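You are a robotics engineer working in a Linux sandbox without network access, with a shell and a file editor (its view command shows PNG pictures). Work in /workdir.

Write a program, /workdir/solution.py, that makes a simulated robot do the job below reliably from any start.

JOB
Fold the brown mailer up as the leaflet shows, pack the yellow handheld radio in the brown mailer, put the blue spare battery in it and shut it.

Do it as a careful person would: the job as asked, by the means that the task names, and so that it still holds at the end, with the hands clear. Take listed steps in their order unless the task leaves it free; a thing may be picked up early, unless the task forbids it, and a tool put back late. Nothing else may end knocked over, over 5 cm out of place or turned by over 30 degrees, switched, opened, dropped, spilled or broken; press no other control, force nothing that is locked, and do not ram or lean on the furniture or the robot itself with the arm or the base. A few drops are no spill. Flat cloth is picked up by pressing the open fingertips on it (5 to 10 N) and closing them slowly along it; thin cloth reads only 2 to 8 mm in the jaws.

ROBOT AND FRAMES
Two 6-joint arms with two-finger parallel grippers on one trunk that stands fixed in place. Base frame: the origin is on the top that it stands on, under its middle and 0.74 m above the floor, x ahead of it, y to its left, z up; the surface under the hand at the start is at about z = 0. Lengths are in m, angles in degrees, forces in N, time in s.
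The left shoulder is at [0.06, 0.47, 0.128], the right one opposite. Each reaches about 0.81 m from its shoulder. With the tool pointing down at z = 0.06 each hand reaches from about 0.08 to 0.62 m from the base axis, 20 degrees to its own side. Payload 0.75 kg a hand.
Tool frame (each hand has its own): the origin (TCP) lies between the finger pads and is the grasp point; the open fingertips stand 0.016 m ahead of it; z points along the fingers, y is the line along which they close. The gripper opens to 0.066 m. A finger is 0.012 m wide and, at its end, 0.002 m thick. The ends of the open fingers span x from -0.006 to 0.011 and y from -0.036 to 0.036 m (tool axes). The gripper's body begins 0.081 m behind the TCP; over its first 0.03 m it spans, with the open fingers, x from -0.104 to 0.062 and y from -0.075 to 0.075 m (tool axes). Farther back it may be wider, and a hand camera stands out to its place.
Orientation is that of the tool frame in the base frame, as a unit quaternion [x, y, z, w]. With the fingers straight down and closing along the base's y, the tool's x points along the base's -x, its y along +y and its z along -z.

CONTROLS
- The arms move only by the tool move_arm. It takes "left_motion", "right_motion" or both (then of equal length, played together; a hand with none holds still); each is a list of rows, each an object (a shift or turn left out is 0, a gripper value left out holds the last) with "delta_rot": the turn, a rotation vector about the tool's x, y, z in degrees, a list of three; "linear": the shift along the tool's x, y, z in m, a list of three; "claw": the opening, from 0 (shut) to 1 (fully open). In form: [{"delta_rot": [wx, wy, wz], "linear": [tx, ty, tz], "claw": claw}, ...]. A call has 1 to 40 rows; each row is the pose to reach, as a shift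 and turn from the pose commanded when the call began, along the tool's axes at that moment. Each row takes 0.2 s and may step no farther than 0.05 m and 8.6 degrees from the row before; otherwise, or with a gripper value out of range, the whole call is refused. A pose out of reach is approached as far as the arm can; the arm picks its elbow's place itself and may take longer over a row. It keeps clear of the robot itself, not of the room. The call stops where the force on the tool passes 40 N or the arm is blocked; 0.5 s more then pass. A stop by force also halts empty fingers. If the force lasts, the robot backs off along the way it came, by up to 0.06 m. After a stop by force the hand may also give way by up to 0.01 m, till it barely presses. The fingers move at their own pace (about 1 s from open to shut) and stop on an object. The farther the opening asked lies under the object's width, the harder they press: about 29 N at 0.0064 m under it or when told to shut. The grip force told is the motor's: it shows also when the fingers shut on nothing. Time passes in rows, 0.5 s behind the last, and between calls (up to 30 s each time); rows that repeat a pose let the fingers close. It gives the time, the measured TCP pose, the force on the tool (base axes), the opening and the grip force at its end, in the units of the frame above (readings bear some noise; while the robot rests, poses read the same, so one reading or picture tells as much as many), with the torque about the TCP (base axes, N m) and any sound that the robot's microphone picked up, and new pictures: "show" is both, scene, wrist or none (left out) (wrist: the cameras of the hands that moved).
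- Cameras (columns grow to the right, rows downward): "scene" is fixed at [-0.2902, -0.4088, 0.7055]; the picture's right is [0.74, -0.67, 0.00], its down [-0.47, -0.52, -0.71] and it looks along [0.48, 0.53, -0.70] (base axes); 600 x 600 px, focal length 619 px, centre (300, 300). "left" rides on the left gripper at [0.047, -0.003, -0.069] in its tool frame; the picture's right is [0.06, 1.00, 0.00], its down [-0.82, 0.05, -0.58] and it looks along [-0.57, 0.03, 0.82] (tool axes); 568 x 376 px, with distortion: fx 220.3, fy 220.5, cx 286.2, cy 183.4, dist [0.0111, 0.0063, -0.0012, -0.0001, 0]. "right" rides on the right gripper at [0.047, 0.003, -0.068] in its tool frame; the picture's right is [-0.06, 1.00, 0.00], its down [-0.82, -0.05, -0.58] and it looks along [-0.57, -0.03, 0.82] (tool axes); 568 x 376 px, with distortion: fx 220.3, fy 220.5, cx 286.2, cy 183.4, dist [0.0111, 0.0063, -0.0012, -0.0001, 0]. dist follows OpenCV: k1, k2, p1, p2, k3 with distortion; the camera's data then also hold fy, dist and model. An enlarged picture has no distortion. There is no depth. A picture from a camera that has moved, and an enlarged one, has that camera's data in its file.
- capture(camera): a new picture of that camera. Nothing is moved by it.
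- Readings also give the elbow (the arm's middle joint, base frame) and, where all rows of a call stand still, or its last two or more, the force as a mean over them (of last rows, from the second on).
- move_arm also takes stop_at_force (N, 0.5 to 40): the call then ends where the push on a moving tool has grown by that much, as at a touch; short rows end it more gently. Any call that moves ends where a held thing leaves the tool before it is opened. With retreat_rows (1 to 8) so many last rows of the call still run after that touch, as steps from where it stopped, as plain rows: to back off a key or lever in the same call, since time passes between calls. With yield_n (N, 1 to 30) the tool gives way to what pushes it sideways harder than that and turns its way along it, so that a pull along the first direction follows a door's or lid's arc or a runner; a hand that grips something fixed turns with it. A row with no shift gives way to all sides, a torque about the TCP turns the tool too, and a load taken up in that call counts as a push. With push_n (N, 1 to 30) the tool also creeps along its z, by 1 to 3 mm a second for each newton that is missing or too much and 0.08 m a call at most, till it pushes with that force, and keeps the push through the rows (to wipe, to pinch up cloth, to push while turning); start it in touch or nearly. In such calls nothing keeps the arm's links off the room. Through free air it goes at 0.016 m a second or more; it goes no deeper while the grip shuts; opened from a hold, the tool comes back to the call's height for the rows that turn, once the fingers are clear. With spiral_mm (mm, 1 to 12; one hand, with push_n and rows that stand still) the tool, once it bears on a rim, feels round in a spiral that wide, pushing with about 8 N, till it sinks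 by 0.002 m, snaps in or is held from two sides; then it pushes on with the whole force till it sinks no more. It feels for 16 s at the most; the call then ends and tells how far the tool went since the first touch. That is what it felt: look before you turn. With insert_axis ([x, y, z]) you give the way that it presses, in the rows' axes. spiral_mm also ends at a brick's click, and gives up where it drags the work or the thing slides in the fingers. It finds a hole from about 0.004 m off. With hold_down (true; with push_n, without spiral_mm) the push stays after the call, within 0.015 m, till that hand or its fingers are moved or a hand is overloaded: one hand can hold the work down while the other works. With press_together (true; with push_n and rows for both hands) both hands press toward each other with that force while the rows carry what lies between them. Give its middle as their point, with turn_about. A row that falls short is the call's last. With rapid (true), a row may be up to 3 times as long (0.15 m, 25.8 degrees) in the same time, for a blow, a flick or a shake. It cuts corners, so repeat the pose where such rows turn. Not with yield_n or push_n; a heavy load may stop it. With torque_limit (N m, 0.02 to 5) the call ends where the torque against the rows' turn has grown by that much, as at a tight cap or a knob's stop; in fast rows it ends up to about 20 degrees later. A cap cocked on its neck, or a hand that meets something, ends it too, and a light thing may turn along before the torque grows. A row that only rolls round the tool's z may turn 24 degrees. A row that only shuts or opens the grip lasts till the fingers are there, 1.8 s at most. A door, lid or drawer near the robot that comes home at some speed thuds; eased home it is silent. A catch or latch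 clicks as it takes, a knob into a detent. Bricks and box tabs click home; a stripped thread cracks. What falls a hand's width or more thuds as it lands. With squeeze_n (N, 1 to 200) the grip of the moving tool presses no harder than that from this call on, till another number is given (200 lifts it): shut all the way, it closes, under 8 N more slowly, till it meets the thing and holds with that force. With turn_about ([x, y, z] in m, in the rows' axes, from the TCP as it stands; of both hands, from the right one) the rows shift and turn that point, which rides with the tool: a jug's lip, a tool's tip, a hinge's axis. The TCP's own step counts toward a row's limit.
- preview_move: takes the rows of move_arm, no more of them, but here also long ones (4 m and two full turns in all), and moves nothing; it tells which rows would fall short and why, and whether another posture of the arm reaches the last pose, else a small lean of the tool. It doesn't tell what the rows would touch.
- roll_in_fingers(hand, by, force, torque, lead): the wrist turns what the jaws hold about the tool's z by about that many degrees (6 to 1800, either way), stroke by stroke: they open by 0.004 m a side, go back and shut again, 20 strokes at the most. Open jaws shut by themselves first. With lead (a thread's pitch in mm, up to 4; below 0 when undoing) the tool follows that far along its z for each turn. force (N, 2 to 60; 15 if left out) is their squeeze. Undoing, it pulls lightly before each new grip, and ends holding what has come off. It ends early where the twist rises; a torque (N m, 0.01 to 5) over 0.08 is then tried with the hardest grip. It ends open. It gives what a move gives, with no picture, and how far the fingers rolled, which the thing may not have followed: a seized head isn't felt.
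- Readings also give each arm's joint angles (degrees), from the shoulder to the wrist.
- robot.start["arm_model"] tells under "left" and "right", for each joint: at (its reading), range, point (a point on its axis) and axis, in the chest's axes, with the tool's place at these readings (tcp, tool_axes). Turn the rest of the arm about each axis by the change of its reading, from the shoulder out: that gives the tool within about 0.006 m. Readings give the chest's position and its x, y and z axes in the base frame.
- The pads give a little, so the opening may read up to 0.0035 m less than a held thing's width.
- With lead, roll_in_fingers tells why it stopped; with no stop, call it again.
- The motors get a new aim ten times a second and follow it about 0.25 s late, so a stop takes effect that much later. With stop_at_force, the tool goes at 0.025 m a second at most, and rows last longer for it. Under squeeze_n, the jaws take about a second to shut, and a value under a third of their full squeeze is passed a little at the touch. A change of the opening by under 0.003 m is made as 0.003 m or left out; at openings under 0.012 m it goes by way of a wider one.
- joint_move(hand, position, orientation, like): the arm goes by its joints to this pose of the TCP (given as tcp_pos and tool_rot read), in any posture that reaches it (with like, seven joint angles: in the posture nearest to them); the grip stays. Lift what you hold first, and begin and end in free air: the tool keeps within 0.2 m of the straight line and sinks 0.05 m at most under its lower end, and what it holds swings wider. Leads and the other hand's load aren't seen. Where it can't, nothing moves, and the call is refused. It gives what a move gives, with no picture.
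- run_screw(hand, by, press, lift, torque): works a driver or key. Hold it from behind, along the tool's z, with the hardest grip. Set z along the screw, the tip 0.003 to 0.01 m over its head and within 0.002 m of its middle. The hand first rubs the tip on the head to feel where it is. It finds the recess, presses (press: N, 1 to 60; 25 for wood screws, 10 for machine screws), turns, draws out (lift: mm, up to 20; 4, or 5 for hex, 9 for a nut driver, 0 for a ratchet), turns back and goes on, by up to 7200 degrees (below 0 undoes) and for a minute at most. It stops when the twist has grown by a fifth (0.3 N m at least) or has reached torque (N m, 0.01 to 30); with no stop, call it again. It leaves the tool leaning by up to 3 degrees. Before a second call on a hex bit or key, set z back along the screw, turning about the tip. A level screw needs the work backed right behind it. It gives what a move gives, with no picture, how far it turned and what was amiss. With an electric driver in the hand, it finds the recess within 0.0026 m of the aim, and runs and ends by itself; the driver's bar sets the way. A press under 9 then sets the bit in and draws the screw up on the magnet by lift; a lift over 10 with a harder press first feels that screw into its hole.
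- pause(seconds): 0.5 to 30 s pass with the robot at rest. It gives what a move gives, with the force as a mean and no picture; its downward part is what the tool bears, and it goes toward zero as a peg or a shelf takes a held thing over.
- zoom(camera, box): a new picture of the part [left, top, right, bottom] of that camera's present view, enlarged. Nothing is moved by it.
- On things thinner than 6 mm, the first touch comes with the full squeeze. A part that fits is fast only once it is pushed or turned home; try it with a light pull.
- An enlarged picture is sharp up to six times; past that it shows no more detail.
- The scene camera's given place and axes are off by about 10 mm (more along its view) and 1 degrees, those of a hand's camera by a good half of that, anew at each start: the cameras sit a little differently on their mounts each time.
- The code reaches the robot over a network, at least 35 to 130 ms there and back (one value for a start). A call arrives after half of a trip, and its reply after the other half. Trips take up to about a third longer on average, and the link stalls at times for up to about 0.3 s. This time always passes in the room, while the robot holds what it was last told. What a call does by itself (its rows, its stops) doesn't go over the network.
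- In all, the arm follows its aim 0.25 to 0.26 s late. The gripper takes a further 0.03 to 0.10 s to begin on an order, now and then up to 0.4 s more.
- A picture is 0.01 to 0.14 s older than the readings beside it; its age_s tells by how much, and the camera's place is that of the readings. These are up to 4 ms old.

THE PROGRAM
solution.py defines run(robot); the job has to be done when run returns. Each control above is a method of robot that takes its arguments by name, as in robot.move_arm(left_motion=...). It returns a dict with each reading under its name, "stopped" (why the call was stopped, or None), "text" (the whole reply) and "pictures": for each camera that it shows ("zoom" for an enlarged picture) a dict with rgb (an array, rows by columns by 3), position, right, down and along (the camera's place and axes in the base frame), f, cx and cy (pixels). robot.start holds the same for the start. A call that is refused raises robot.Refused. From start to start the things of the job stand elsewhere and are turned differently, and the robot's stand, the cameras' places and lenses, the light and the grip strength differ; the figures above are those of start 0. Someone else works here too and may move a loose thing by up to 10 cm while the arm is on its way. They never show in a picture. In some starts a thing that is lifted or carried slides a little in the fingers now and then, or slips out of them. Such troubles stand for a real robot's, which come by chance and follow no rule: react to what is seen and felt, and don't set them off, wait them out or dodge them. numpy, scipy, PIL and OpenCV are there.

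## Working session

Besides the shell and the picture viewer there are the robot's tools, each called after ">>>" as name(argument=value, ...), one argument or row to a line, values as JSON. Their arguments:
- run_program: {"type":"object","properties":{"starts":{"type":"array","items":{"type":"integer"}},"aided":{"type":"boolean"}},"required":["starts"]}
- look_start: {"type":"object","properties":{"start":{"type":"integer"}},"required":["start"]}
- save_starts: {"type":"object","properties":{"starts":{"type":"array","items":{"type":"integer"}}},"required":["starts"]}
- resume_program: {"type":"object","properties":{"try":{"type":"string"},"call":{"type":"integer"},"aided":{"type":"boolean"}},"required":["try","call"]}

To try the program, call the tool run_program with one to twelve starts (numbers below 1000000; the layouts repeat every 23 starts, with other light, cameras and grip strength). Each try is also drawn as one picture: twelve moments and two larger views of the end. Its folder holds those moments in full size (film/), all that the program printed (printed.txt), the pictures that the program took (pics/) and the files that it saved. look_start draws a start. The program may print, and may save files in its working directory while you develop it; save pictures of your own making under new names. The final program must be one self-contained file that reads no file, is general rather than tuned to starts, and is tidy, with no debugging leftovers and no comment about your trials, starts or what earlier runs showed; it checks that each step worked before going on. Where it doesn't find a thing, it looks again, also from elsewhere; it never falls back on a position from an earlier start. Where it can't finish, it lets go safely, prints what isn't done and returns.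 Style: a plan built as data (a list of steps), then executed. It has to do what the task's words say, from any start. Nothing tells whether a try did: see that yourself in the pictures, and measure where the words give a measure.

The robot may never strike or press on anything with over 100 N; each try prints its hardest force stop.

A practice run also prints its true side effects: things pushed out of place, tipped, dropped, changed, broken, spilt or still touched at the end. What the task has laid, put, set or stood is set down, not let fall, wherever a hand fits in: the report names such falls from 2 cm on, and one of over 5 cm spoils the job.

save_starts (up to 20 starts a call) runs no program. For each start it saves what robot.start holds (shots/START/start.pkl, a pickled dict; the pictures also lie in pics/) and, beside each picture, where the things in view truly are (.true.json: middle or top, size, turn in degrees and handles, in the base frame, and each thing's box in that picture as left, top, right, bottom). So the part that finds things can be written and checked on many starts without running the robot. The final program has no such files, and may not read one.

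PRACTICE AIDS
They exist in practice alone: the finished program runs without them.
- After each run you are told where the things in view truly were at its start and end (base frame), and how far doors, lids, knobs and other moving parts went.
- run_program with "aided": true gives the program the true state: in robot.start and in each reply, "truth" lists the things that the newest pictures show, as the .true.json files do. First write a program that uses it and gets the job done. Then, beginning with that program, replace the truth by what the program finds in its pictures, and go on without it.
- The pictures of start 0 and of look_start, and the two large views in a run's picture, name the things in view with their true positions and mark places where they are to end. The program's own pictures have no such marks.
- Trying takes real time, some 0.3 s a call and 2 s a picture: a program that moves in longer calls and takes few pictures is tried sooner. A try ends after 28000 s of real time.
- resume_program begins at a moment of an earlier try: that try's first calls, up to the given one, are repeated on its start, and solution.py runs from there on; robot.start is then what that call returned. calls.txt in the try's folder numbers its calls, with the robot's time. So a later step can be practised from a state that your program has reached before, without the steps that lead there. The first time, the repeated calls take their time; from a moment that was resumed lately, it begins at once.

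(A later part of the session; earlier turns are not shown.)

```bash
cd /workdir && cat solution.py | sed -n 1,420p
```

```text
"""Fold a cardboard mailer, pack a radio and its spare battery in it, and shut it. Lengths are in mm, angles in degrees."""

import re
from collections import namedtuple

import cv2
import numpy as np
from scipy.ndimage import map_coordinates
from scipy.optimize import minimize
from scipy.spatial.transform import Rotation

HANDS = ("left", "right")
SIDE = {"left": 1, "right": -1}
OTHER = {"left": "right", "right": "left"}
OPENING = 66.0
TIP = 16.0
EX, EY, EZ = np.eye(3)


class Failed(Exception):
    """A step did not have its effect."""


# ---------------------------------------------------------------- geometry

def vec(*values):
    return np.array(values, float)


def unit(v):
    v = np.asarray(v, float)
    return v / np.linalg.norm(v)


def sin(degrees):
    return np.sin(np.radians(degrees))


def cos(degrees):
    return np.cos(np.radians(degrees))


def spin(rotvec):
    """Rotation matrix of a rotation vector in degrees."""
    return cv2.Rodrigues(np.radians(np.asarray(rotvec, float)))[0]


def turn_of(matrix):
    """Rotation vector of a rotation matrix, in degrees."""
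    return Rotation.from_matrix(matrix).as_rotvec(degrees=True)


def heading(azimuth):
    return vec(cos(azimuth), sin(azimuth), 0)


def axes(along, closing):
    """Tool axes with the fingers along one direction and closing along the other."""
    z = unit(along)
    y = unit(closing - z * (z @ closing))
    return np.c_[np.cross(y, z), y, z]


# ---------------------------------------------------------------- arms

class Arm:
    """Kinematics of one arm, its calibration and a model of its soft joints."""

    JOINTS = [0, 1, 3, 4, 5, 6]
    FRICTION = vec(0.26, 0.17, 0.24, 0.14, 0.2, 0.27)    # degrees of dead band, each way
    BINDING = vec(0.0, 0.075, 0.075, 0.0, 0.0, 0.0)      # more of it per N m that the joint bears
    SOFTNESS = vec(0.85, 0.275, 0.27, 1.0, 0.34, 5.6)    # degrees per N m
    SAG = vec(0.0, 0.145, 0.16, 1.0, 0.3, 1.0)           # degrees per N m of own weight
    MASSES = (0.8, 0.32, 0.41, 0.12, 0.7)

    def __init__(self, name, start):
        model = start["arm_model"][name]
        chest = np.array(start["chest position"])
        pick = lambda key: np.array(model[key], float)[self.JOINTS]
        self.name = name
        self.home, self.limits = pick("at"), pick("range")
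        self.points = 1e3 * (pick("point") + chest)
        self.hinges = np.array([unit(a) for a in pick("axis")])
        self.tcp = 1e3 * (np.array(model["tcp"]) + chest)
        self.frame = Rotation.from_matrix(np.array(model["tool_axes"]).T).as_matrix()
        self.zero = np.zeros(6)         # true joint angles minus read ones
        self.mount = np.zeros(6)        # shift and turn of the camera on its mount
        self.lean = np.zeros(6)         # side of the dead band that each joint was last sent to
        self.slack = self.FRICTION      # half the width of that band
        self.trim = np.zeros(6)         # correction learnt while settling
        self.adrift = False             # whether the robot's command may differ from the aim
        self.held = None                # what the hand holds or bears on
        self.least = -1.0               # the opening under which it has lost that
        self.q = self.home.copy()
        self.read(start)
        self.aim = self.q - self.sag(self.q)
        self.goal = Way(*self.pose(), claw=self.width / OPENING)
        self.goal_q = self.q.copy()

    def chain(self, q):
        """TCP, tool axes, joint points and joint axes at these joint angles."""
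        turn, shift, points, hinges = np.eye(3), np.zeros(3), [], []
        for point, hinge, angle in zip(self.points, self.hinges, q - self.home):
            points.append(turn @ point + shift)
            hinges.append(turn @ hinge)
            step = spin(hinge * angle)
            shift = shift + turn @ (point - step @ point)
            turn = turn @ step
        return turn @ self.tcp + shift, turn @ self.frame, np.array(points), np.array(hinges)

    def solve(self, p, R, q):
        """Joint angles for a pose, searched from q, and how far they miss it."""
        q = q.copy()
        for _ in range(40):
            p0, R0, points, hinges = self.chain(q)
            error = np.r_[p - p0, 3 * turn_of(R @ R0.T)]
            if np.abs(error).max() < 0.01:
                break
            J = np.vstack([np.radians(np.cross(hinges, p0 - points)).T, 3 * hinges.T])
            step = np.linalg.solve(J.T @ J + 1e-3 * np.eye(6), J.T @ error)
            q = np.clip(q + step * min(1, 20 / np.abs(step).max()), *self.limits.T)
        return q, np.linalg.norm(error)

    def weight(self, q):
        """The torques of the arm's own weight."""
        p, R, points, hinges = self.chain(q)
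        centres = [0.3 * points[1] + 0.7 * points[2], *(points[2:5] + points[3:6]) / 2, p - R @ vec(10, 0, 115)]
        torque = np.zeros(6)
        for joint, (mass, centre) in enumerate(zip(self.MASSES, centres), 2):
            torque[:joint] -= 9.81e-3 * mass * np.cross(hinges[:joint], centre - points[:joint])[:, 2]
        return torque

    def sag(self, q):
        return self.SAG * self.weight(q)

    def effort(self, q, force, at):
        """The torques that press with this force at a point of the tool."""
        p, R, points, hinges = self.chain(q)
        return 1e-3 * (np.cross(hinges, p + R @ at - points) @ force)

    def read(self, reply):
        get = lambda key: np.array(reply[f"{self.name}_{key}"], float)
        p, R = 1e3 * get("tcp_pos"), Rotation.from_quat(get("tool_rot")).as_matrix()
        self.q = self.solve(p, R, get("joint angles")[self.JOINTS])[0]
        self.width = 1e3 * float(get("gripper_width"))

    def halt(self):
        """Make the present pose the way point."""
        self.goal_q, self.trim = self.q.copy(), np.zeros(6)
        self.goal = Way(*self.pose(), claw=0.0 if self.held else min(1.0, self.width / OPENING))

    def hold(self, thing=None, least=-1.0):
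        self.held, self.least = thing, least

    def pose(self):
        return self.chain(self.q + self.zero)[:2]

    def point(self, at):
        p, R = self.pose()
        return p + R @ at

    def miss(self):
        """How far the working point of the tool is from where the present way point wants it."""
        return self.point(self.goal.at) - self.goal.p - self.goal.R @ self.goal.at

    def anchor(self):
        """Let the present way point follow a new calibration."""
        self.goal.p, self.goal.R = self.chain(self.goal_q + self.zero)[:2]

    def posture(self, way, near=None):
        """Joint readings at a way point: with the elbow up and the wrist bent down, or near the given ones."""
        if near is None:
            wrist, side = way.p - 220 * way.R[:, 2] - self.points[0], SIDE[self.name]
            waist = -side * np.degrees(np.arctan2(wrist[1], wrist[0]))
            yaw = side * (np.degrees(np.arctan2(way.R[1, 1], way.R[0, 1])) - 90)
            near = vec(waist, 10, 100, 0, 70, (waist + yaw + 180) % 360 - 180)
        q, miss = self.solve(way.p, way.R, near + self.zero)
        if miss > 2:
            raise Failed(f"the {self.name} hand cannot reach {way.p.round()}")
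        return q - self.zero

    def aim_for(self, way, q):
        """Joint aims that bring the joints to q and the tool to press as the way point says."""
        self.lean = np.clip(self.lean + (q - self.goal_q) / 0.15, -1, 1)
        self.goal, self.goal_q = way, q
        weight, effort = self.weight(q), self.effort(q, way.force, way.at)
        self.slack = self.FRICTION + self.BINDING * np.abs(effort - weight)
        return q - self.SAG * weight + self.SOFTNESS * effort + self.slack * self.lean + self.trim


class Way:
    """A way point: true TCP, tool axes, opening, and the force to exert at a point of the tool."""

    def __init__(self, p, R, claw=None, force=(0, 0, 0), at=(0, 0, TIP)):
        self.p, self.R, self.claw = np.array(p, float), R, claw
        self.force, self.at = np.array(force, float), np.array(at, float)

    def but(self, shift=(0, 0, 0), claw=None, force=None):
        return Way(self.p + shift, self.R, self.claw if claw is None else claw,
                   self.force if force is None else force, self.at)

    def back(self, distance):
        """The same, drawn back along the fingers and pressing on nothing."""
        return self.but(-distance * self.R[:, 2], force=(0, 0, 0))

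    def towards(self, other, share):
        mix = lambda a, b: a + (b - a) * share
        R = self.R @ spin(share * turn_of(self.R.T @ other.R))
        at = mix(self.at, other.at)
        p = mix(self.p + self.R @ self.at, other.p + other.R @ other.at) - R @ at
        return Way(p, R, mix(self.claw, other.claw), mix(self.force, other.force), at)

    def rows_to(self, other, step):
        turn = np.linalg.norm(turn_of(self.R.T @ other.R))
        return max(np.linalg.norm(other.p - self.p) / step, turn / min(7, 0.6 * step),
                   abs(other.claw - self.claw) / 0.16, np.linalg.norm(other.force - self.force) / (1 + step), 1)


class Rig:
    """The robot, moved in true coordinates (mm)."""

    def __init__(self, robot):
        self.robot = robot
        self.arms = {hand: Arm(hand, robot.start) for hand in HANDS}
        self.clicks = 0

    def call(self, control, **arguments):
        try:
            reply = getattr(self.robot, control)(**arguments)
        except self.robot.Refused as refusal:
            raise Failed(f"{control} was refused: {refusal}")
        self.clicks += sum(line.count("click") for line in reply["text"].splitlines() if line.startswith("heard"))
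        if "left_tcp_pos" in reply:
            for arm in self.arms.values():
                arm.read(reply)
        return reply

    def command(self, hand, aim):
        """Go by the joints; this also tells exactly what the arm is commanded to."""
        arm = self.arms[hand]
        arm.aim, (p, R) = aim, arm.chain(aim)[:2]
        self.call("joint_move", hand=hand, position=(p / 1e3).tolist(), like=np.insert(aim, 2, 0).tolist(),
                  orientation=Rotation.from_matrix(R).as_quat().tolist())

    def halt(self):
        """Let both arms rest where they are, whatever they were last told."""
        for hand, arm in self.arms.items():
            arm.halt()
            self.resume(hand, arm.q - arm.sag(arm.q), arm.aim)

    def resume(self, hand, aim, known):
        """Take up an aim close by; where the joints find no way to it, the known command stays."""
        try:
            self.command(hand, aim)
        except Failed:
            self.arms[hand].aim, self.arms[hand].adrift = known, True

    def jump(self, hand, way):
        arm = self.arms[hand]
        arm.trim = np.zeros(6)
        self.command(hand, arm.aim_for(way.but(claw=arm.goal.claw), arm.posture(way)))

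    def move(self, paths, speed=100, rest=0, **options):
        """Follow lists of way points, one list for each hand that moves, side by side. Speed is in mm/s."""
        aims = {hand: [] for hand in paths}
        for hand in paths:
            self.arms[hand].anchor()
        for index in range(max(map(len, paths.values()))):
            legs = {}
            for hand, path in paths.items():
                begin, end = self.arms[hand].goal, path[min(index, len(path) - 1)]
                legs[hand] = begin, end.but(claw=begin.claw if end.claw is None else None)
            count = int(np.ceil(max(a.rows_to(b, 0.2 * speed) for a, b in legs.values()) - 1e-6))
            for hand, (begin, end) in legs.items():
                arm = self.arms[hand]
                for row in range(1, count + 1):
                    way = begin.towards(end, row / count)
                    aims[hand].append((arm.aim_for(way, arm.posture(way, arm.goal_q)), way.claw))
        self.play({hand: rows + rows[-1:] * rest for hand, rows in aims.items()}, **options)

    def swing(self, paths, rest=0):
        """Go briskly through way points in free air, joint by joint."""
        aims = {}
        for hand, path in paths.items():
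            arm, aims[hand] = self.arms[hand], []
            arm.trim = np.zeros(6)
            for way in path:
                way = way.but(claw=arm.goal.claw if way.claw is None else None)
                begin, end = arm.goal_q, arm.posture(way)
                poses = [arm.chain(q)[:2] for q in np.linspace(begin, end, 9)]
                count = max(np.abs(end - begin).max() / 14, *(
                    8 * max(np.linalg.norm(p1 - p0) / 55, np.linalg.norm(turn_of(R0.T @ R1)) / 16)
                    for (p0, R0), (p1, R1) in zip(poses, poses[1:])))
                for q in np.linspace(begin, end, int(count) + 2)[1:]:
                    aims[hand].append((arm.aim_for(way, q), way.claw))
        count = max(map(len, aims.values())) + rest
        self.play({hand: rows + rows[-1:] * (count - len(rows)) for hand, rows in aims.items()}, rapid=True)
        for hand in paths:
            arm = self.arms[hand]
            if arm.adrift:
                arm.adrift = False
                self.resume(hand, arm.aim, arm.aim)

    def paced(self, aims, scale):
        """The same rows, with more put in where a step would be too long."""
        last, rows = {hand: self.arms[hand].aim for hand in aims}, {hand: [] for hand in aims}
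        for step in zip(*aims.values()):
            size = 0
            for hand, (aim, _) in zip(aims, step):
                (p0, R0), (p1, R1) = (self.arms[hand].chain(q)[:2] for q in (last[hand], aim))
                size = max(size, np.linalg.norm(p1 - p0) / 46, np.linalg.norm(turn_of(R0.T @ R1)) / 8)
            for hand, (aim, claw) in zip(aims, step):
                rows[hand] += [(q, claw) for q in np.linspace(last[hand], aim, int(size / scale) + 2)[1:]]
                last[hand] = aim
        return rows

    def play(self, aims, **options):
        """Send rows of joint aims, and go on where a row fell short or card that only passed between the fingers left them."""
        aims = self.paced(aims, 3 if options.get("rapid") else 1)
        while any(aims.values()):
            motions = {}
            for hand, rows in aims.items():
                arm = self.arms[hand]
                p0, R0 = arm.chain(arm.aim)[:2]
                motions[hand + "_motion"] = motion = []
                for arm.aim, claw in rows[:40]:
                    p, R = arm.chain(arm.aim)[:2]
                    motion.append({"linear": (R0.T @ (p - p0) / 1e3).tolist(),
                                   "delta_rot": turn_of(R0.T @ R).tolist(), "claw": float(np.clip(claw, 0, 1))})
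            reply = self.call("move_arm", **motions, **options)
            stopped = reply["stopped"]
            ended = stopped or "".join(line for line in reply["text"].splitlines() if "out of reach" in line)
            for arm in map(self.arms.get, aims if ended else ()):
                arm.aim = arm.q.copy() if stopped else arm.q - arm.sag(arm.q)
            for hand, arm in self.arms.items():
                if arm.width < arm.least:
                    lost = arm.held
                    arm.hold()
                    raise Failed(f"the {lost} slipped out of the {hand} hand")
            if stopped and "left the tool" not in stopped:
                raise Failed(f"a move was stopped: {stopped}")
            done = 40
            if ended:
                row = re.search(r"row (\d+)", ended)
                done = int(row.group(1)) if row else 1
                for hand, rows in aims.items():
                    self.resume(hand, rows[:done][-1][0], self.arms[hand].aim)
            aims = {hand: rows[done:] for hand, rows in aims.items()}

    def settle(self, hands, within=1.2, tries=2):
        """Trim the aims of hands in free air until they stand at their way points."""
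        for _ in range(tries):
            aims = {}
            for hand in hands:
                arm = self.arms[hand]
                if np.linalg.norm(arm.miss()) < within:
                    continue
                error = arm.goal_q - arm.q
                lean = np.clip(arm.lean + error / 0.15, -1, 1)
                step = 0.8 * error + arm.slack * (lean - arm.lean)
                arm.lean, arm.trim = lean, arm.trim + 0.8 * error
                aims[hand] = [(arm.aim + step, arm.goal.claw)] * 2
            if aims:
                self.play(aims)


# ---------------------------------------------------------------- the mailer
# Its own frame: u from the front wall to the lid, v to the left, z up from the table (mm).

CARD = 3.0
HALF_U, HALF_V, WALL = 54.0, 90.9, 65.0
EAR_V, WING_V, LID, SPINE, INNER = 87.4, 79.6, 104.5, 6.6, 62.4
SLOTS = [[(a, s * 81.7), (b, s * 81.7), (b, s * 86.2), (a, s * 86.2)]
         for s in (1, -1) for a, b in ((16.8, 39.6), (-39.6, -16.8))]


def die_cut():
    """Each panel of the flat blank: parent, a point of its crease, the way it lies from there, outline."""
    across = lambda half: half + [(u, -v) for u, v in half[::-1]]
    along = lambda half: half + [(-u, v) for u, v in half[::-1]]
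    panels = {
        "floor": (None, None, None, across([(-54, 90.9), (54, 90.9)])),
        "front": ("floor", (-54, 0), (-1, 0), across([(-54, 87.4), (-118.8, 87.4), (-118.8, 11), (-113.3, 9.6),
                                                      (-109.3, 5.6), (-107.8, 0.1)])),
        "back": ("floor", (54, 0), (1, 0), across([(54, 87.4), (119, 87.4)])),
        "lid": ("back", (119, 0), (1, 0), across([(119, 79.6), (223.5, 79.6)])),
        "tuck": ("lid", (223.5, 0), (1, 0), across([(223.5, 75.4), (261.5, 75.4), (269.2, 73.9), (275.6, 69.5),
                                                    (280, 63.1), (281.5, 55.4)])),
    }
    ear = [(57, 87.4), (57, 133), (60.9, 137), (100.9, 137), (114.9, 112.3), (116.7, 87.4)]
    for hand, s in SIDE.items():
        for name, parent, v, outline in (
                ("front ear", "front", 87.4, [(-u, v) for u, v in ear]),
                ("back ear", "back", 87.4, ear),
                ("wing", "lid", 79.6, [(121.8, 79.6), (123, 89.4), (126.2, 98), (133.1, 108.4), (141.3, 116.8),
                                       (152.7, 126.3), (165.4, 135.4), (196.9, 135.4), (216.8, 79.6)]),
                ("outer", "floor", 90.9, along([(54, 90.9), (55.2, 96.7), (55.2, 155.9)])),
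                ("spine", f"{hand} outer", 155.9, along([(51.2, 155.9), (51, 162.5)])),
                ("inner", f"{hand} spine", 162.5, along([(51, 162.5), (48.4, 224.9), (38.6, 224.9), (36.8, 228),
                                                         (19.5, 228), (18, 224.9)]))):
            panels[f"{hand} {name}"] = (parent, (0, s * v), (0, s), [(u, s * v) for u, v in outline])
    return panels


PANELS = die_cut()
NAMES = list(PANELS)


def inside(points, outline):
    """Which of these plane points lie within a polygon."""
    a = np.asarray(outline, float)
    b = np.roll(a, -1, 0)
    x, y = points[:, :1], points[:, 1:2]
    crossing = a[:, 0] + (y - a[:, 1]) * (b[:, 0] - a[:, 0]) / (b[:, 1] - a[:, 1] + 1e-12)
    return (((a[:, 1] > y) != (b[:, 1] > y)) & (x < crossing)).sum(1) % 2 == 1


def edge_samples(step=3.5):
    """Points along the panels' edges, with their outward directions and their panels."""
    points, normals, owners = [], [], []
```

```bash
cd /workdir && cat solution.py | sed -n 420,830p
```

```text
    points, normals, owners = [], [], []
    for index, outline, sense in [(i, p[3], 1) for i, p in enumerate(PANELS.values())] + [(0, s, -1) for s in SLOTS]:
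        corners = np.array(outline, float)
        sense *= np.sign(cv2.contourArea(corners.astype(np.float32), True))
        for a, b in zip(corners, np.roll(corners, -1, 0)):
            length = np.linalg.norm(b - a)
            count = int(length / step) if length > 5 else 0
            for k in range(count):
                points.append(a + (b - a) * (k + 0.5) / count)
                normals.append(sense * vec(b[1] - a[1], a[0] - b[0]) / length)
                owners.append(index)
    flat = lambda rows, z: np.c_[rows, np.full(len(rows), z)]
    return flat(points, CARD / 2), flat(normals, 0), np.array(owners)


EDGE_POINTS, EDGE_NORMALS, EDGE_OWNERS = edge_samples()
CORNERS = np.array([(u, v, CARD / 2) for panel in PANELS.values() for u, v in panel[3]])
CORNER_OWNERS = np.array([index for index, panel in enumerate(PANELS.values()) for _ in panel[3]])


class Mailer:
    """Where the mailer lies (x, y, turn) and how far each crease is folded."""

    def __init__(self):
        self.place = np.zeros(3)
        self.folds = np.zeros(len(NAMES))

    def __getitem__(self, name):
        return self.folds[NAMES.index(name)]

    def __setitem__(self, name, angle):
        self.folds[NAMES.index(name)] = angle

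    @property
    def rise(self):
        """The lid's angle to the table behind the box."""
        return self["back"] + self["lid"]

    @property
    def R(self):
        return spin(self.place[2] * EZ)

    def at(self, u, v, z):
        return vec(*self.place[:2], 0) + self.R @ vec(u, v, z)

    def local(self, point):
        return self.R.T @ (point - self.at(0, 0, 0))

    def frames(self):
        """For each panel the turn and the shift that take it from the flat blank to where it is."""
        turns, shifts = [self.R], [self.at(0, 0, 0)]
        for (parent, point, way, _), angle in zip(list(PANELS.values())[1:], self.folds[1:]):
            fold, pivot = spin(angle * vec(way[1], -way[0], 0)), vec(*point, CARD / 2)
            index = NAMES.index(parent)
            shifts.append(shifts[index] + turns[index] @ (pivot - fold @ pivot))
            turns.append(turns[index] @ fold)
        return np.array(turns), np.array(shifts)

    def corners(self):
        turns, shifts = self.frames()
        return np.einsum("nij,nj->ni", turns[CORNER_OWNERS], CORNERS) + shifts[CORNER_OWNERS]

    def range_along(self, eye, rays):
        """At which multiple of each ray from the eye the card is first met."""
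        nearest = np.full(len(rays), np.inf)
        for name, turn, shift in zip(NAMES, *self.frames()):
            origin, way = turn.T @ (eye - shift), rays @ turn
            share = (np.copysign(CARD / 2, origin[2] - CARD / 2) + CARD / 2 - origin[2]) / (way[:, 2] + 1e-12)
            spots = origin[:2] + share[:, None] * way[:, :2]
            hit = (share > 0) & inside(spots, PANELS[name][3])
            for slot in SLOTS if name == "floor" else ():
                hit &= ~inside(spots, slot)
            nearest = np.where(hit, np.minimum(nearest, share), nearest)
        return nearest


# ---------------------------------------------------------------- pictures

class View:
    """A picture, the calibrated place of its camera, and its colours relative to the green table top."""

    def __init__(self, picture, arm=None, mount=None):
        self.rgb = np.asarray(picture["rgb"])
        self.lens = {key: picture[key] for key in ("f", "fy", "cx", "cy", "dist") if key in picture}
        self.arm, self.mount = arm, arm.mount if arm else mount
        self.p = 1e3 * np.array(picture["position"], float)
        self.R = Rotation.from_matrix(np.c_[picture["right"], picture["down"], picture["along"]]).as_matrix()
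        if arm:
            self.q = arm.q.copy()
            p, R = arm.chain(self.q)[:2]
            self.p, self.R = R.T @ (self.p - p), R.T @ self.R
        smooth = cv2.GaussianBlur(self.rgb.astype(np.float32), (0, 0), 0.7) + 3
        self.light = smooth.mean(2)
        red, green = np.log(smooth[..., 0] / smooth[..., 1]), np.log(smooth[..., 1] / smooth[..., 2])
        top = (red < -0.06) & (green > 0) & (green - red > 0.2) & (self.light > 35)
        cast = (np.median(red[top]), np.median(green[top])) if top.sum() > 1000 else (-0.18, 0.15)
        self.red, self.green = red - cast[0], green - cast[1]
        self.table = (self.red < 0.1) & (np.abs(self.green) < 0.13) & (self.light > 22)
        self.card = (self.red > 0.25) & (self.red < 0.6) & (self.green > 0.04) & (self.green < 0.42) & (self.light > 25)
        self.brown = smooth[..., 0] * np.exp(-cast[0] - 0.18) - 0.5 * (smooth[..., 1] + smooth[..., 2])

    def camera(self):
        p, R = self.p + self.R @ self.mount[:3], self.R @ spin(self.mount[3:])
        if self.arm:
            tcp, tool = self.arm.chain(self.q + self.arm.zero)[:2]
            p, R = tcp + tool @ p, tool @ R
        return p, R

    def project(self, points, camera=None):
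        """Pixel positions of base-frame points; those behind the camera come far outside the picture."""
        p, R = camera or self.camera()
        local = (points - p) @ R
        depth = np.maximum(local[..., 2], 1.0)
        x, y = local[..., 0] / depth, local[..., 1] / depth
        k1, k2, p1, p2, k3 = self.lens.get("dist", np.zeros(5))
        r2 = np.minimum(x * x + y * y, 4)
        gain = 1 + r2 * (k1 + r2 * (k2 + r2 * k3))
        x, y = x * gain + 2 * p1 * x * y + p2 * (r2 + 2 * x * x), y * gain + p1 * (r2 + 2 * y * y) + 2 * p2 * x * y
        pixels = np.stack([self.lens["cx"] + self.lens["f"] * x,
                           self.lens["cy"] + self.lens.get("fy", self.lens["f"]) * y], -1)
        return np.where(local[..., 2:] > 20, pixels, -1e4)

    def holds(self, pixels, margin=0):
        height, width = self.light.shape
        return (pixels > margin).all(-1) & (pixels[..., 0] < width - margin) & (pixels[..., 1] < height - margin)

    @staticmethod
    def sample(image, pixels):
        return map_coordinates(image.astype(np.float32), [pixels[..., 1] - 0.5, pixels[..., 0] - 0.5], order=1)


class Edges:
    """The mailer's edges that a view should show against the table, and where it does show them."""

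    def __init__(self, view, mailer, reach):
        self.view, self.mailer = view, mailer
        camera = view.camera()
        turns, shifts = (part[EDGE_OWNERS] for part in mailer.frames())
        placed = lambda flat: np.einsum("nij,nj->ni", turns, flat) + shifts
        rays = camera[0] - placed(EDGE_POINTS)
        facing = np.einsum("ni,ni->n", turns[:, :, 2], rays) / np.linalg.norm(rays, axis=1)
        flat = EDGE_POINTS + np.sign(facing)[:, None] * EZ * CARD / 2
        pixels = view.project(placed(flat), camera)
        outward = view.project(placed(flat + EDGE_NORMALS), camera) - pixels
        normals = view.project(placed(flat + np.cross(EDGE_NORMALS, EZ)), camera) - pixels
        normals = normals[:, ::-1] * (1, -1) / (np.linalg.norm(normals, axis=1, keepdims=True) + 1e-9)
        scale = (normals * outward).sum(1)
        normals *= np.sign(scale)[:, None]
        keep = np.flatnonzero(view.holds(pixels, 5) & (np.abs(facing) > 0.15))
        meets = lambda mm: mailer.range_along(camera[0], placed(flat + mm * EDGE_NORMALS)[keep] - camera[0])
        keep = keep[(meets(-0.5) > 0.99) & np.isinf(meets(3.5))]
        narrow = np.isfinite(meets(9))
        if reach > 8:
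            keep, narrow = keep[~narrow], narrow[~narrow]
        self.expected = len(keep)
        shift, found = self.search(pixels[keep], normals[keep], reach, narrow)
        keep = keep[found]
        self.flat, self.owners, self.normals = flat[keep], EDGE_OWNERS[keep], normals[keep]
        self.seen = pixels[keep] + shift[found, None] * self.normals

    def search(self, pixels, normals, reach, narrow):
        """Along each normal, the nearest good step from card to something else."""
        steps = np.arange(-reach - 10, reach + 10.01, 0.5)
        lines = pixels[:, None] + steps[None, :, None] * normals[:, None]
        total = lambda image: np.pad(np.cumsum(self.view.sample(image, lines), 1), ((0, 0), (1, 0)))
        card, table, brown = total(self.view.card), total(self.view.table), self.view.sample(self.view.brown, lines)
        k = np.arange(20, len(steps) - 20)
        drop = (brown[:, k - 1] - brown[:, k + 1]) * self.view.holds(lines[:, k], 3)
        on_card = (card[:, k - 2] - card[:, k - 10]) / 8 > 0.7
        on_table = ((table[:, k + 20] - table[:, k + 3]) / 17 > 0.35) | (narrow[:, None] & (drop > 3))
        score = drop * on_card * on_table * (1 - 0.5 * np.abs(steps[k]) / reach)
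        rows, best = np.arange(len(pixels)), score.argmax(1)
        found = (score[rows, best] > 1) & (best > 0) & (best < len(k) - 1)
        best = np.clip(best, 1, len(k) - 2)
        a, b, c = drop[rows, best - 1], drop[rows, best], drop[rows, best + 1]
        return steps[k][best] + 0.5 * np.clip(0.5 * (a - c) / (a - 2 * b + c - 1e-6), -1, 1), found

    def misfit(self, frames=None):
        turns, shifts = frames or self.mailer.frames()
        points = np.einsum("nij,nj->ni", turns[self.owners], self.flat) + shifts[self.owners]
        return ((self.view.project(points) - self.seen) * self.normals).sum(1)

    def agreeing(self):
        return np.abs(self.misfit()) < 1.5


def fit(views, mailer, unknowns, reaches, centres=None):
    """Adjust the unknowns, given as (array, index, spread), till the mailer's edges lie where the views show them."""
    get = lambda: np.array([array[index] for array, index, _ in unknowns])
    spread = np.array([s for _, _, s in unknowns], float)
    centres = get() if centres is None else centres

    def misfit(values):
        for (array, index, _), value in zip(unknowns, values):
            array[index] = value
        frames = mailer.frames()
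        return np.concatenate([e.misfit(frames) for e in edges])

    for reach in reaches:
        edges = [Edges(view, mailer, reach) for view in views]
        values = get()
        base = misfit(values)
        J = np.array([(misfit(values + 0.01 * e) - base) / 0.01 for e in np.eye(len(values))]).T
        step = np.zeros(len(values))
        for _ in range(5):
            weight = 1 / (1 + ((base + J @ step) / (0.15 * reach)) ** 2) / (0.4 * reach) ** 2
            information = J.T @ (J * weight[:, None]) + np.diag(spread ** -2)
            step = -np.linalg.solve(information, J.T @ (weight * base) + (values - centres) / spread ** 2)
        misfit(values + step)
    return edges


def agreement(edges):
    """The share of the expected edge points that were found in their places."""
    return sum(each.agreeing().sum() for each in edges) / max(1, sum(each.expected for each in edges))


def loose(array, spreads):
    return [(array, index, spread) for index, spread in enumerate(spreads)]


class Outline:
    """How much more card than table (mm2) the views show where the mailer is taken to be."""

    def __init__(self, views, mailer):
        self.mailer, self.layers = mailer, []
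        for view in views:
            p, R = view.camera()
            evidence = cv2.resize((1.0 * view.card - view.table).astype(np.float32), None, fx=0.5, fy=0.5, interpolation=cv2.INTER_AREA)
            area = (2 * np.linalg.norm(mailer.at(0, 0, 0) - p) / view.lens["f"]) ** 2
            self.layers.append((view, p, R, area * evidence))
        self.best = self.score()

    def score(self):
        corners, total = self.mailer.corners(), 0.0
        for view, p, R, evidence in self.layers:
            ahead = np.maximum(0, 21 - (corners - p) @ R[:, 2])
            pixels = np.round(8 * view.project(corners + ahead[:, None] * R[:, 2], (p, R)) - 8).astype(np.int32)
            mask = np.zeros(evidence.shape, np.uint8)
            for outline in np.split(pixels, np.flatnonzero(np.diff(CORNER_OWNERS)) + 1):
                cv2.fillPoly(mask, [outline], 1, shift=4)
            total += evidence[mask > 0].sum()
        return total

    def try_steps(self, array, steps, gain):
        """Take the best of these changes to the mailer's place or folds, if it gains enough."""
        before, scores = array.copy(), []
        for step in steps:
            array[:] = before + step
            scores.append(self.score())
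        better = max(scores) > self.best + gain
        array[:] = before + better * steps[np.argmax(scores)]
        self.best = max(scores) if better else self.best
        return better

    def search(self, panels):
        """Move the mailer and bend these panels as far as the views plainly ask for it. Tells whether they do."""
        mailer, first = self.mailer, self.best
        for _ in range(8):
            moved = False
            for size in (40, 20, 10, 5):
                moved |= self.try_steps(mailer.place, size * np.r_[np.diag((1, 1, 0.4)), -np.diag((1, 1, 0.4))], 1000)
            for name in panels:
                bend = 1.0 * (np.array(NAMES) == name)
                ways = [bend - along * (np.array(NAMES) == "lid") for along in range(3 if name == "back" else 1)]
                angles = np.arange(-70, 91, 8) if name == "lid" else np.arange(0, 121, 8)
                steps = [way * (angle - mailer[name]) for way in ways for angle in angles]
                moved |= self.try_steps(mailer.folds, steps, 1200 if name == "lid" else 600)
            if not moved:
                break
        return self.best > first

    def roam(self, panels):
        """The same, from the best of many places far around."""
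        self.try_steps(self.mailer.place, (np.indices((7, 7, 9)).reshape(3, -1).T - (3, 3, 4)) * (40, 40, 18), 1000)
        self.search(panels)


def search_blank(views, turns):
    """The place at which the flat blank best covers the card that the views show."""
    cell, half = 4.0, 85
    grid = np.stack([*np.meshgrid(np.arange(-400, 800, cell), np.arange(-500, 700, cell)), np.full((300, 300), CARD)], -1)
    evidence = np.zeros(grid.shape[:2], np.float32)
    for view in views:
        evidence += view.sample(1.0 * view.card - view.table, view.project(grid))
    best = (-np.inf, None)
    for turn in turns:
        shape = np.zeros((2 * half + 1, 2 * half + 1), np.uint8)
        for panel in PANELS.values():
            corners = np.array(panel[3]) @ spin(turn * EZ)[:2, :2].T / cell + half
            cv2.fillPoly(shape, [np.round(16 * corners).astype(np.int32)], 1, shift=4)
        pattern = 2 * shape.astype(np.float32) - cv2.dilate(shape, np.ones((11, 11), np.uint8))
        _, score, _, (column, row) = cv2.minMaxLoc(cv2.matchTemplate(evidence, pattern, cv2.TM_CCORR))
        if score > best[0]:
            best = score, vec(*grid[row + half, column + half, :2], turn)
    return best[1]


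# ---------------------------------------------------------------- the things to pack

class Item:
    """A flat thing with a coloured rim: its body's size, the rim's width, and how far it sticks out at its head."""

    def __init__(self, name, size, rim, head, tint):
        self.name, self.size, self.rim, self.head, self.tint = name, vec(*size), rim, head, tint
        along, across = np.meshgrid(*(np.arange(-half - 5.5, half + 6) for half in self.size[:2] / 2))
        self.spots = np.c_[along.ravel(), across.ravel()]
        depth = (self.size[:2] / 2 - np.abs(self.spots)).min(1)
        self.band, self.margin = (depth > 0) & (depth < rim), depth < -1
        self.weights = self.band / self.band.sum() - self.margin / self.margin.sum()

    def laid(self, place, z, spots=None):
        """Points of the top face when the body's middle and its head's azimuth are at this place."""
        flat = place[:2] + (self.spots if spots is None else spots) @ spin(place[2] * EZ)[:2, :2].T
        return np.c_[flat, np.full(len(flat), z)]

    def find(self, view, floor, middle, reach):
        """Where a view shows it lying at this height within reach of a point: x, y and azimuth, or None."""
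        cell, z, camera = 2.0, floor + self.size[2], view.camera()
        colour = np.clip(self.tint(view), 0, 1).astype(np.float32)
        shown = lambda image, points: view.sample(image, view.project(points, camera))
        half = int(np.hypot(*self.size[:2]) / 2 / cell) + 5
        steps = cell * np.arange(-int(reach / cell) - half, int(reach / cell) + half + 1)
        grid = np.stack([*np.meshgrid(middle[0] + steps, middle[1] + steps), np.full((len(steps),) * 2, z)], -1)
        evidence, best = shown(colour, grid), (-np.inf, None)
        for turn in range(0, 180, 5):
            pattern = np.zeros((2 * half + 1,) * 2, np.float32)
            columns, rows = np.round(self.laid(vec(0, 0, turn), 0)[:, :2].T / cell).astype(int) + half
            np.add.at(pattern, (rows, columns), self.weights)
            _, score, _, (column, row) = cv2.minMaxLoc(cv2.matchTemplate(evidence, pattern, cv2.TM_CCORR))
            if score > best[0]:
                best = score, vec(*grid[row + half, column + half, :2], turn)
        result = minimize(lambda place: -shown(colour, self.laid(place, z)) @ self.weights, best[1], method="Nelder-Mead",
                          options={"initial_simplex": best[1] + 2 * np.eye(4, 3), "xatol": 0.1, "fatol": 1e-3})
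        place, score = result.x, -result.fun
        if score < 0.16:
            return None
        keys = self.spots[(np.abs(self.spots[:, 0] + 13) < 3) & (np.abs(self.spots[:, 1]) < 14)]
        if shown(view.light, self.laid(place, z, keys)).mean() < shown(view.light, self.laid(place, z, -keys)).mean():
            place[2] -= 180
        return place

    def on_table(self, view, place):
        around = self.laid(place, 0, 1.3 * self.spots[self.margin])
        return view.sample(view.table, view.project(around)).mean() > 0.6


BOARD = 10.0
RADIO = Item("radio", (93, 49, 22), 4, 32, lambda view: np.minimum((view.green - 0.3) / 0.5, view.red / 0.2))
BATTERY = Item("battery", (72, 44, 17), 5, 0, lambda view: (-view.green - 0.35) / 0.25 * (view.light > 20))
LOADS = (RADIO.name, BATTERY.name)


# ---------------------------------------------------------------- the work cell

class Cell:
    """The rig, what is known of the mailer, and the ways of looking at it and taking hold of it."""

    ZERO_SPREAD = (1.5, 0.6, 0.6, 3.5, 2.0, 4.0)
    MOUNT_SPREAD = (6, 6, 8, 0.5, 0.5, 0.5)
    SCENE_SPREAD = (7, 7, 12, 0.7, 0.7, 0.7)
    GAZES = ((0, 0, 330, 20, 10, 0), (0, 30, 260, 10, -15, -50), (30, 30, 250, 35, 15, 45),
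             (-40, 110, 190, 0, -10, 30), (40, 100, 190, 30, 20, -30), (-40, 60, 190, 30, -20, 0))

    def __init__(self, robot):
        self.rig = Rig(robot)
        self.arms = self.rig.arms
        self.mailer = Mailer()
        self.scene_mount = np.zeros(6)
        self.agreement = 0.0
        self.fast = set()               # the panels that the side walls' tabs have made fast

    # Way points

    def tip(self, spot, azimuth, tilt=0.0, slant=0.0, camera=-1, claw=0.0, finger=0, force=(0, 0, 0)):
        """A way point, in the mailer's frame, for the tip of one finger or for the middle between both.

        The fingers close along the azimuth; finger 1 is the one on that side, finger -1 the other. The wrist tilts
        toward the azimuth and slants to the left of it, and the camera is to its left (1) or right (-1).
        """
        R = self.mailer.R @ spin(azimuth * EZ) @ spin(tilt * EY) @ spin(-slant * EX) @ axes(-EZ, camera * EX)
        at = vec(0, camera * finger * (OPENING / 2 * claw + 1), TIP)
        return Way(self.mailer.at(*spot) - R @ at, R, claw, self.mailer.R @ np.asarray(force, float), at)

    def grip(self, spot, along, camera, claw=0.0, force=(0, 0, 0)):
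        """A way point, in the mailer's frame, with the fingertips at a spot, pointing along, and the camera to one side."""
        R = self.mailer.R @ axes(along, np.cross(along, camera))
        return Way(self.mailer.at(*spot) - TIP * R[:, 2], R, claw, self.mailer.R @ np.asarray(force, float))

    def aside(self, hand):
        return Way(vec(270, 380 * SIDE[hand], 220), axes(-EZ, EY))

    def gaze(self, hand, target, distance, lean, pitch, yaw):
        """A way point from which the hand's camera sees the target above the fingers."""
        R = spin(yaw * EZ) @ spin(-SIDE[hand] * lean * EX) @ spin(pitch * EY) @ axes(-EZ, EY)
        return Way(target - R @ (vec(47, 0, -69) + distance * vec(-sin(20), 0, cos(20))), R, claw=1)

    def post(self, hand):
        """A way point clear of the mailer on the hand's own side, looking at it."""
        side, mailer = SIDE[hand], self.mailer
        tall = [side * (y - mailer.place[1]) + 65 for _, y, z in mailer.corners() if z > 150]
        spot = mailer.R.T @ vec(max(0, 210 - mailer.place[0]), side * max([150] + tall), 170)
        return self.tip(spot, 180 - mailer.place[2], 0, -side * 12, -side, claw=1)

    # Looking

    def view(self, camera):
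        picture = self.rig.call("capture", camera=camera)["pictures"][camera]
        return View(picture, self.arms.get(camera), self.scene_mount)

    def calibrate(self):
```

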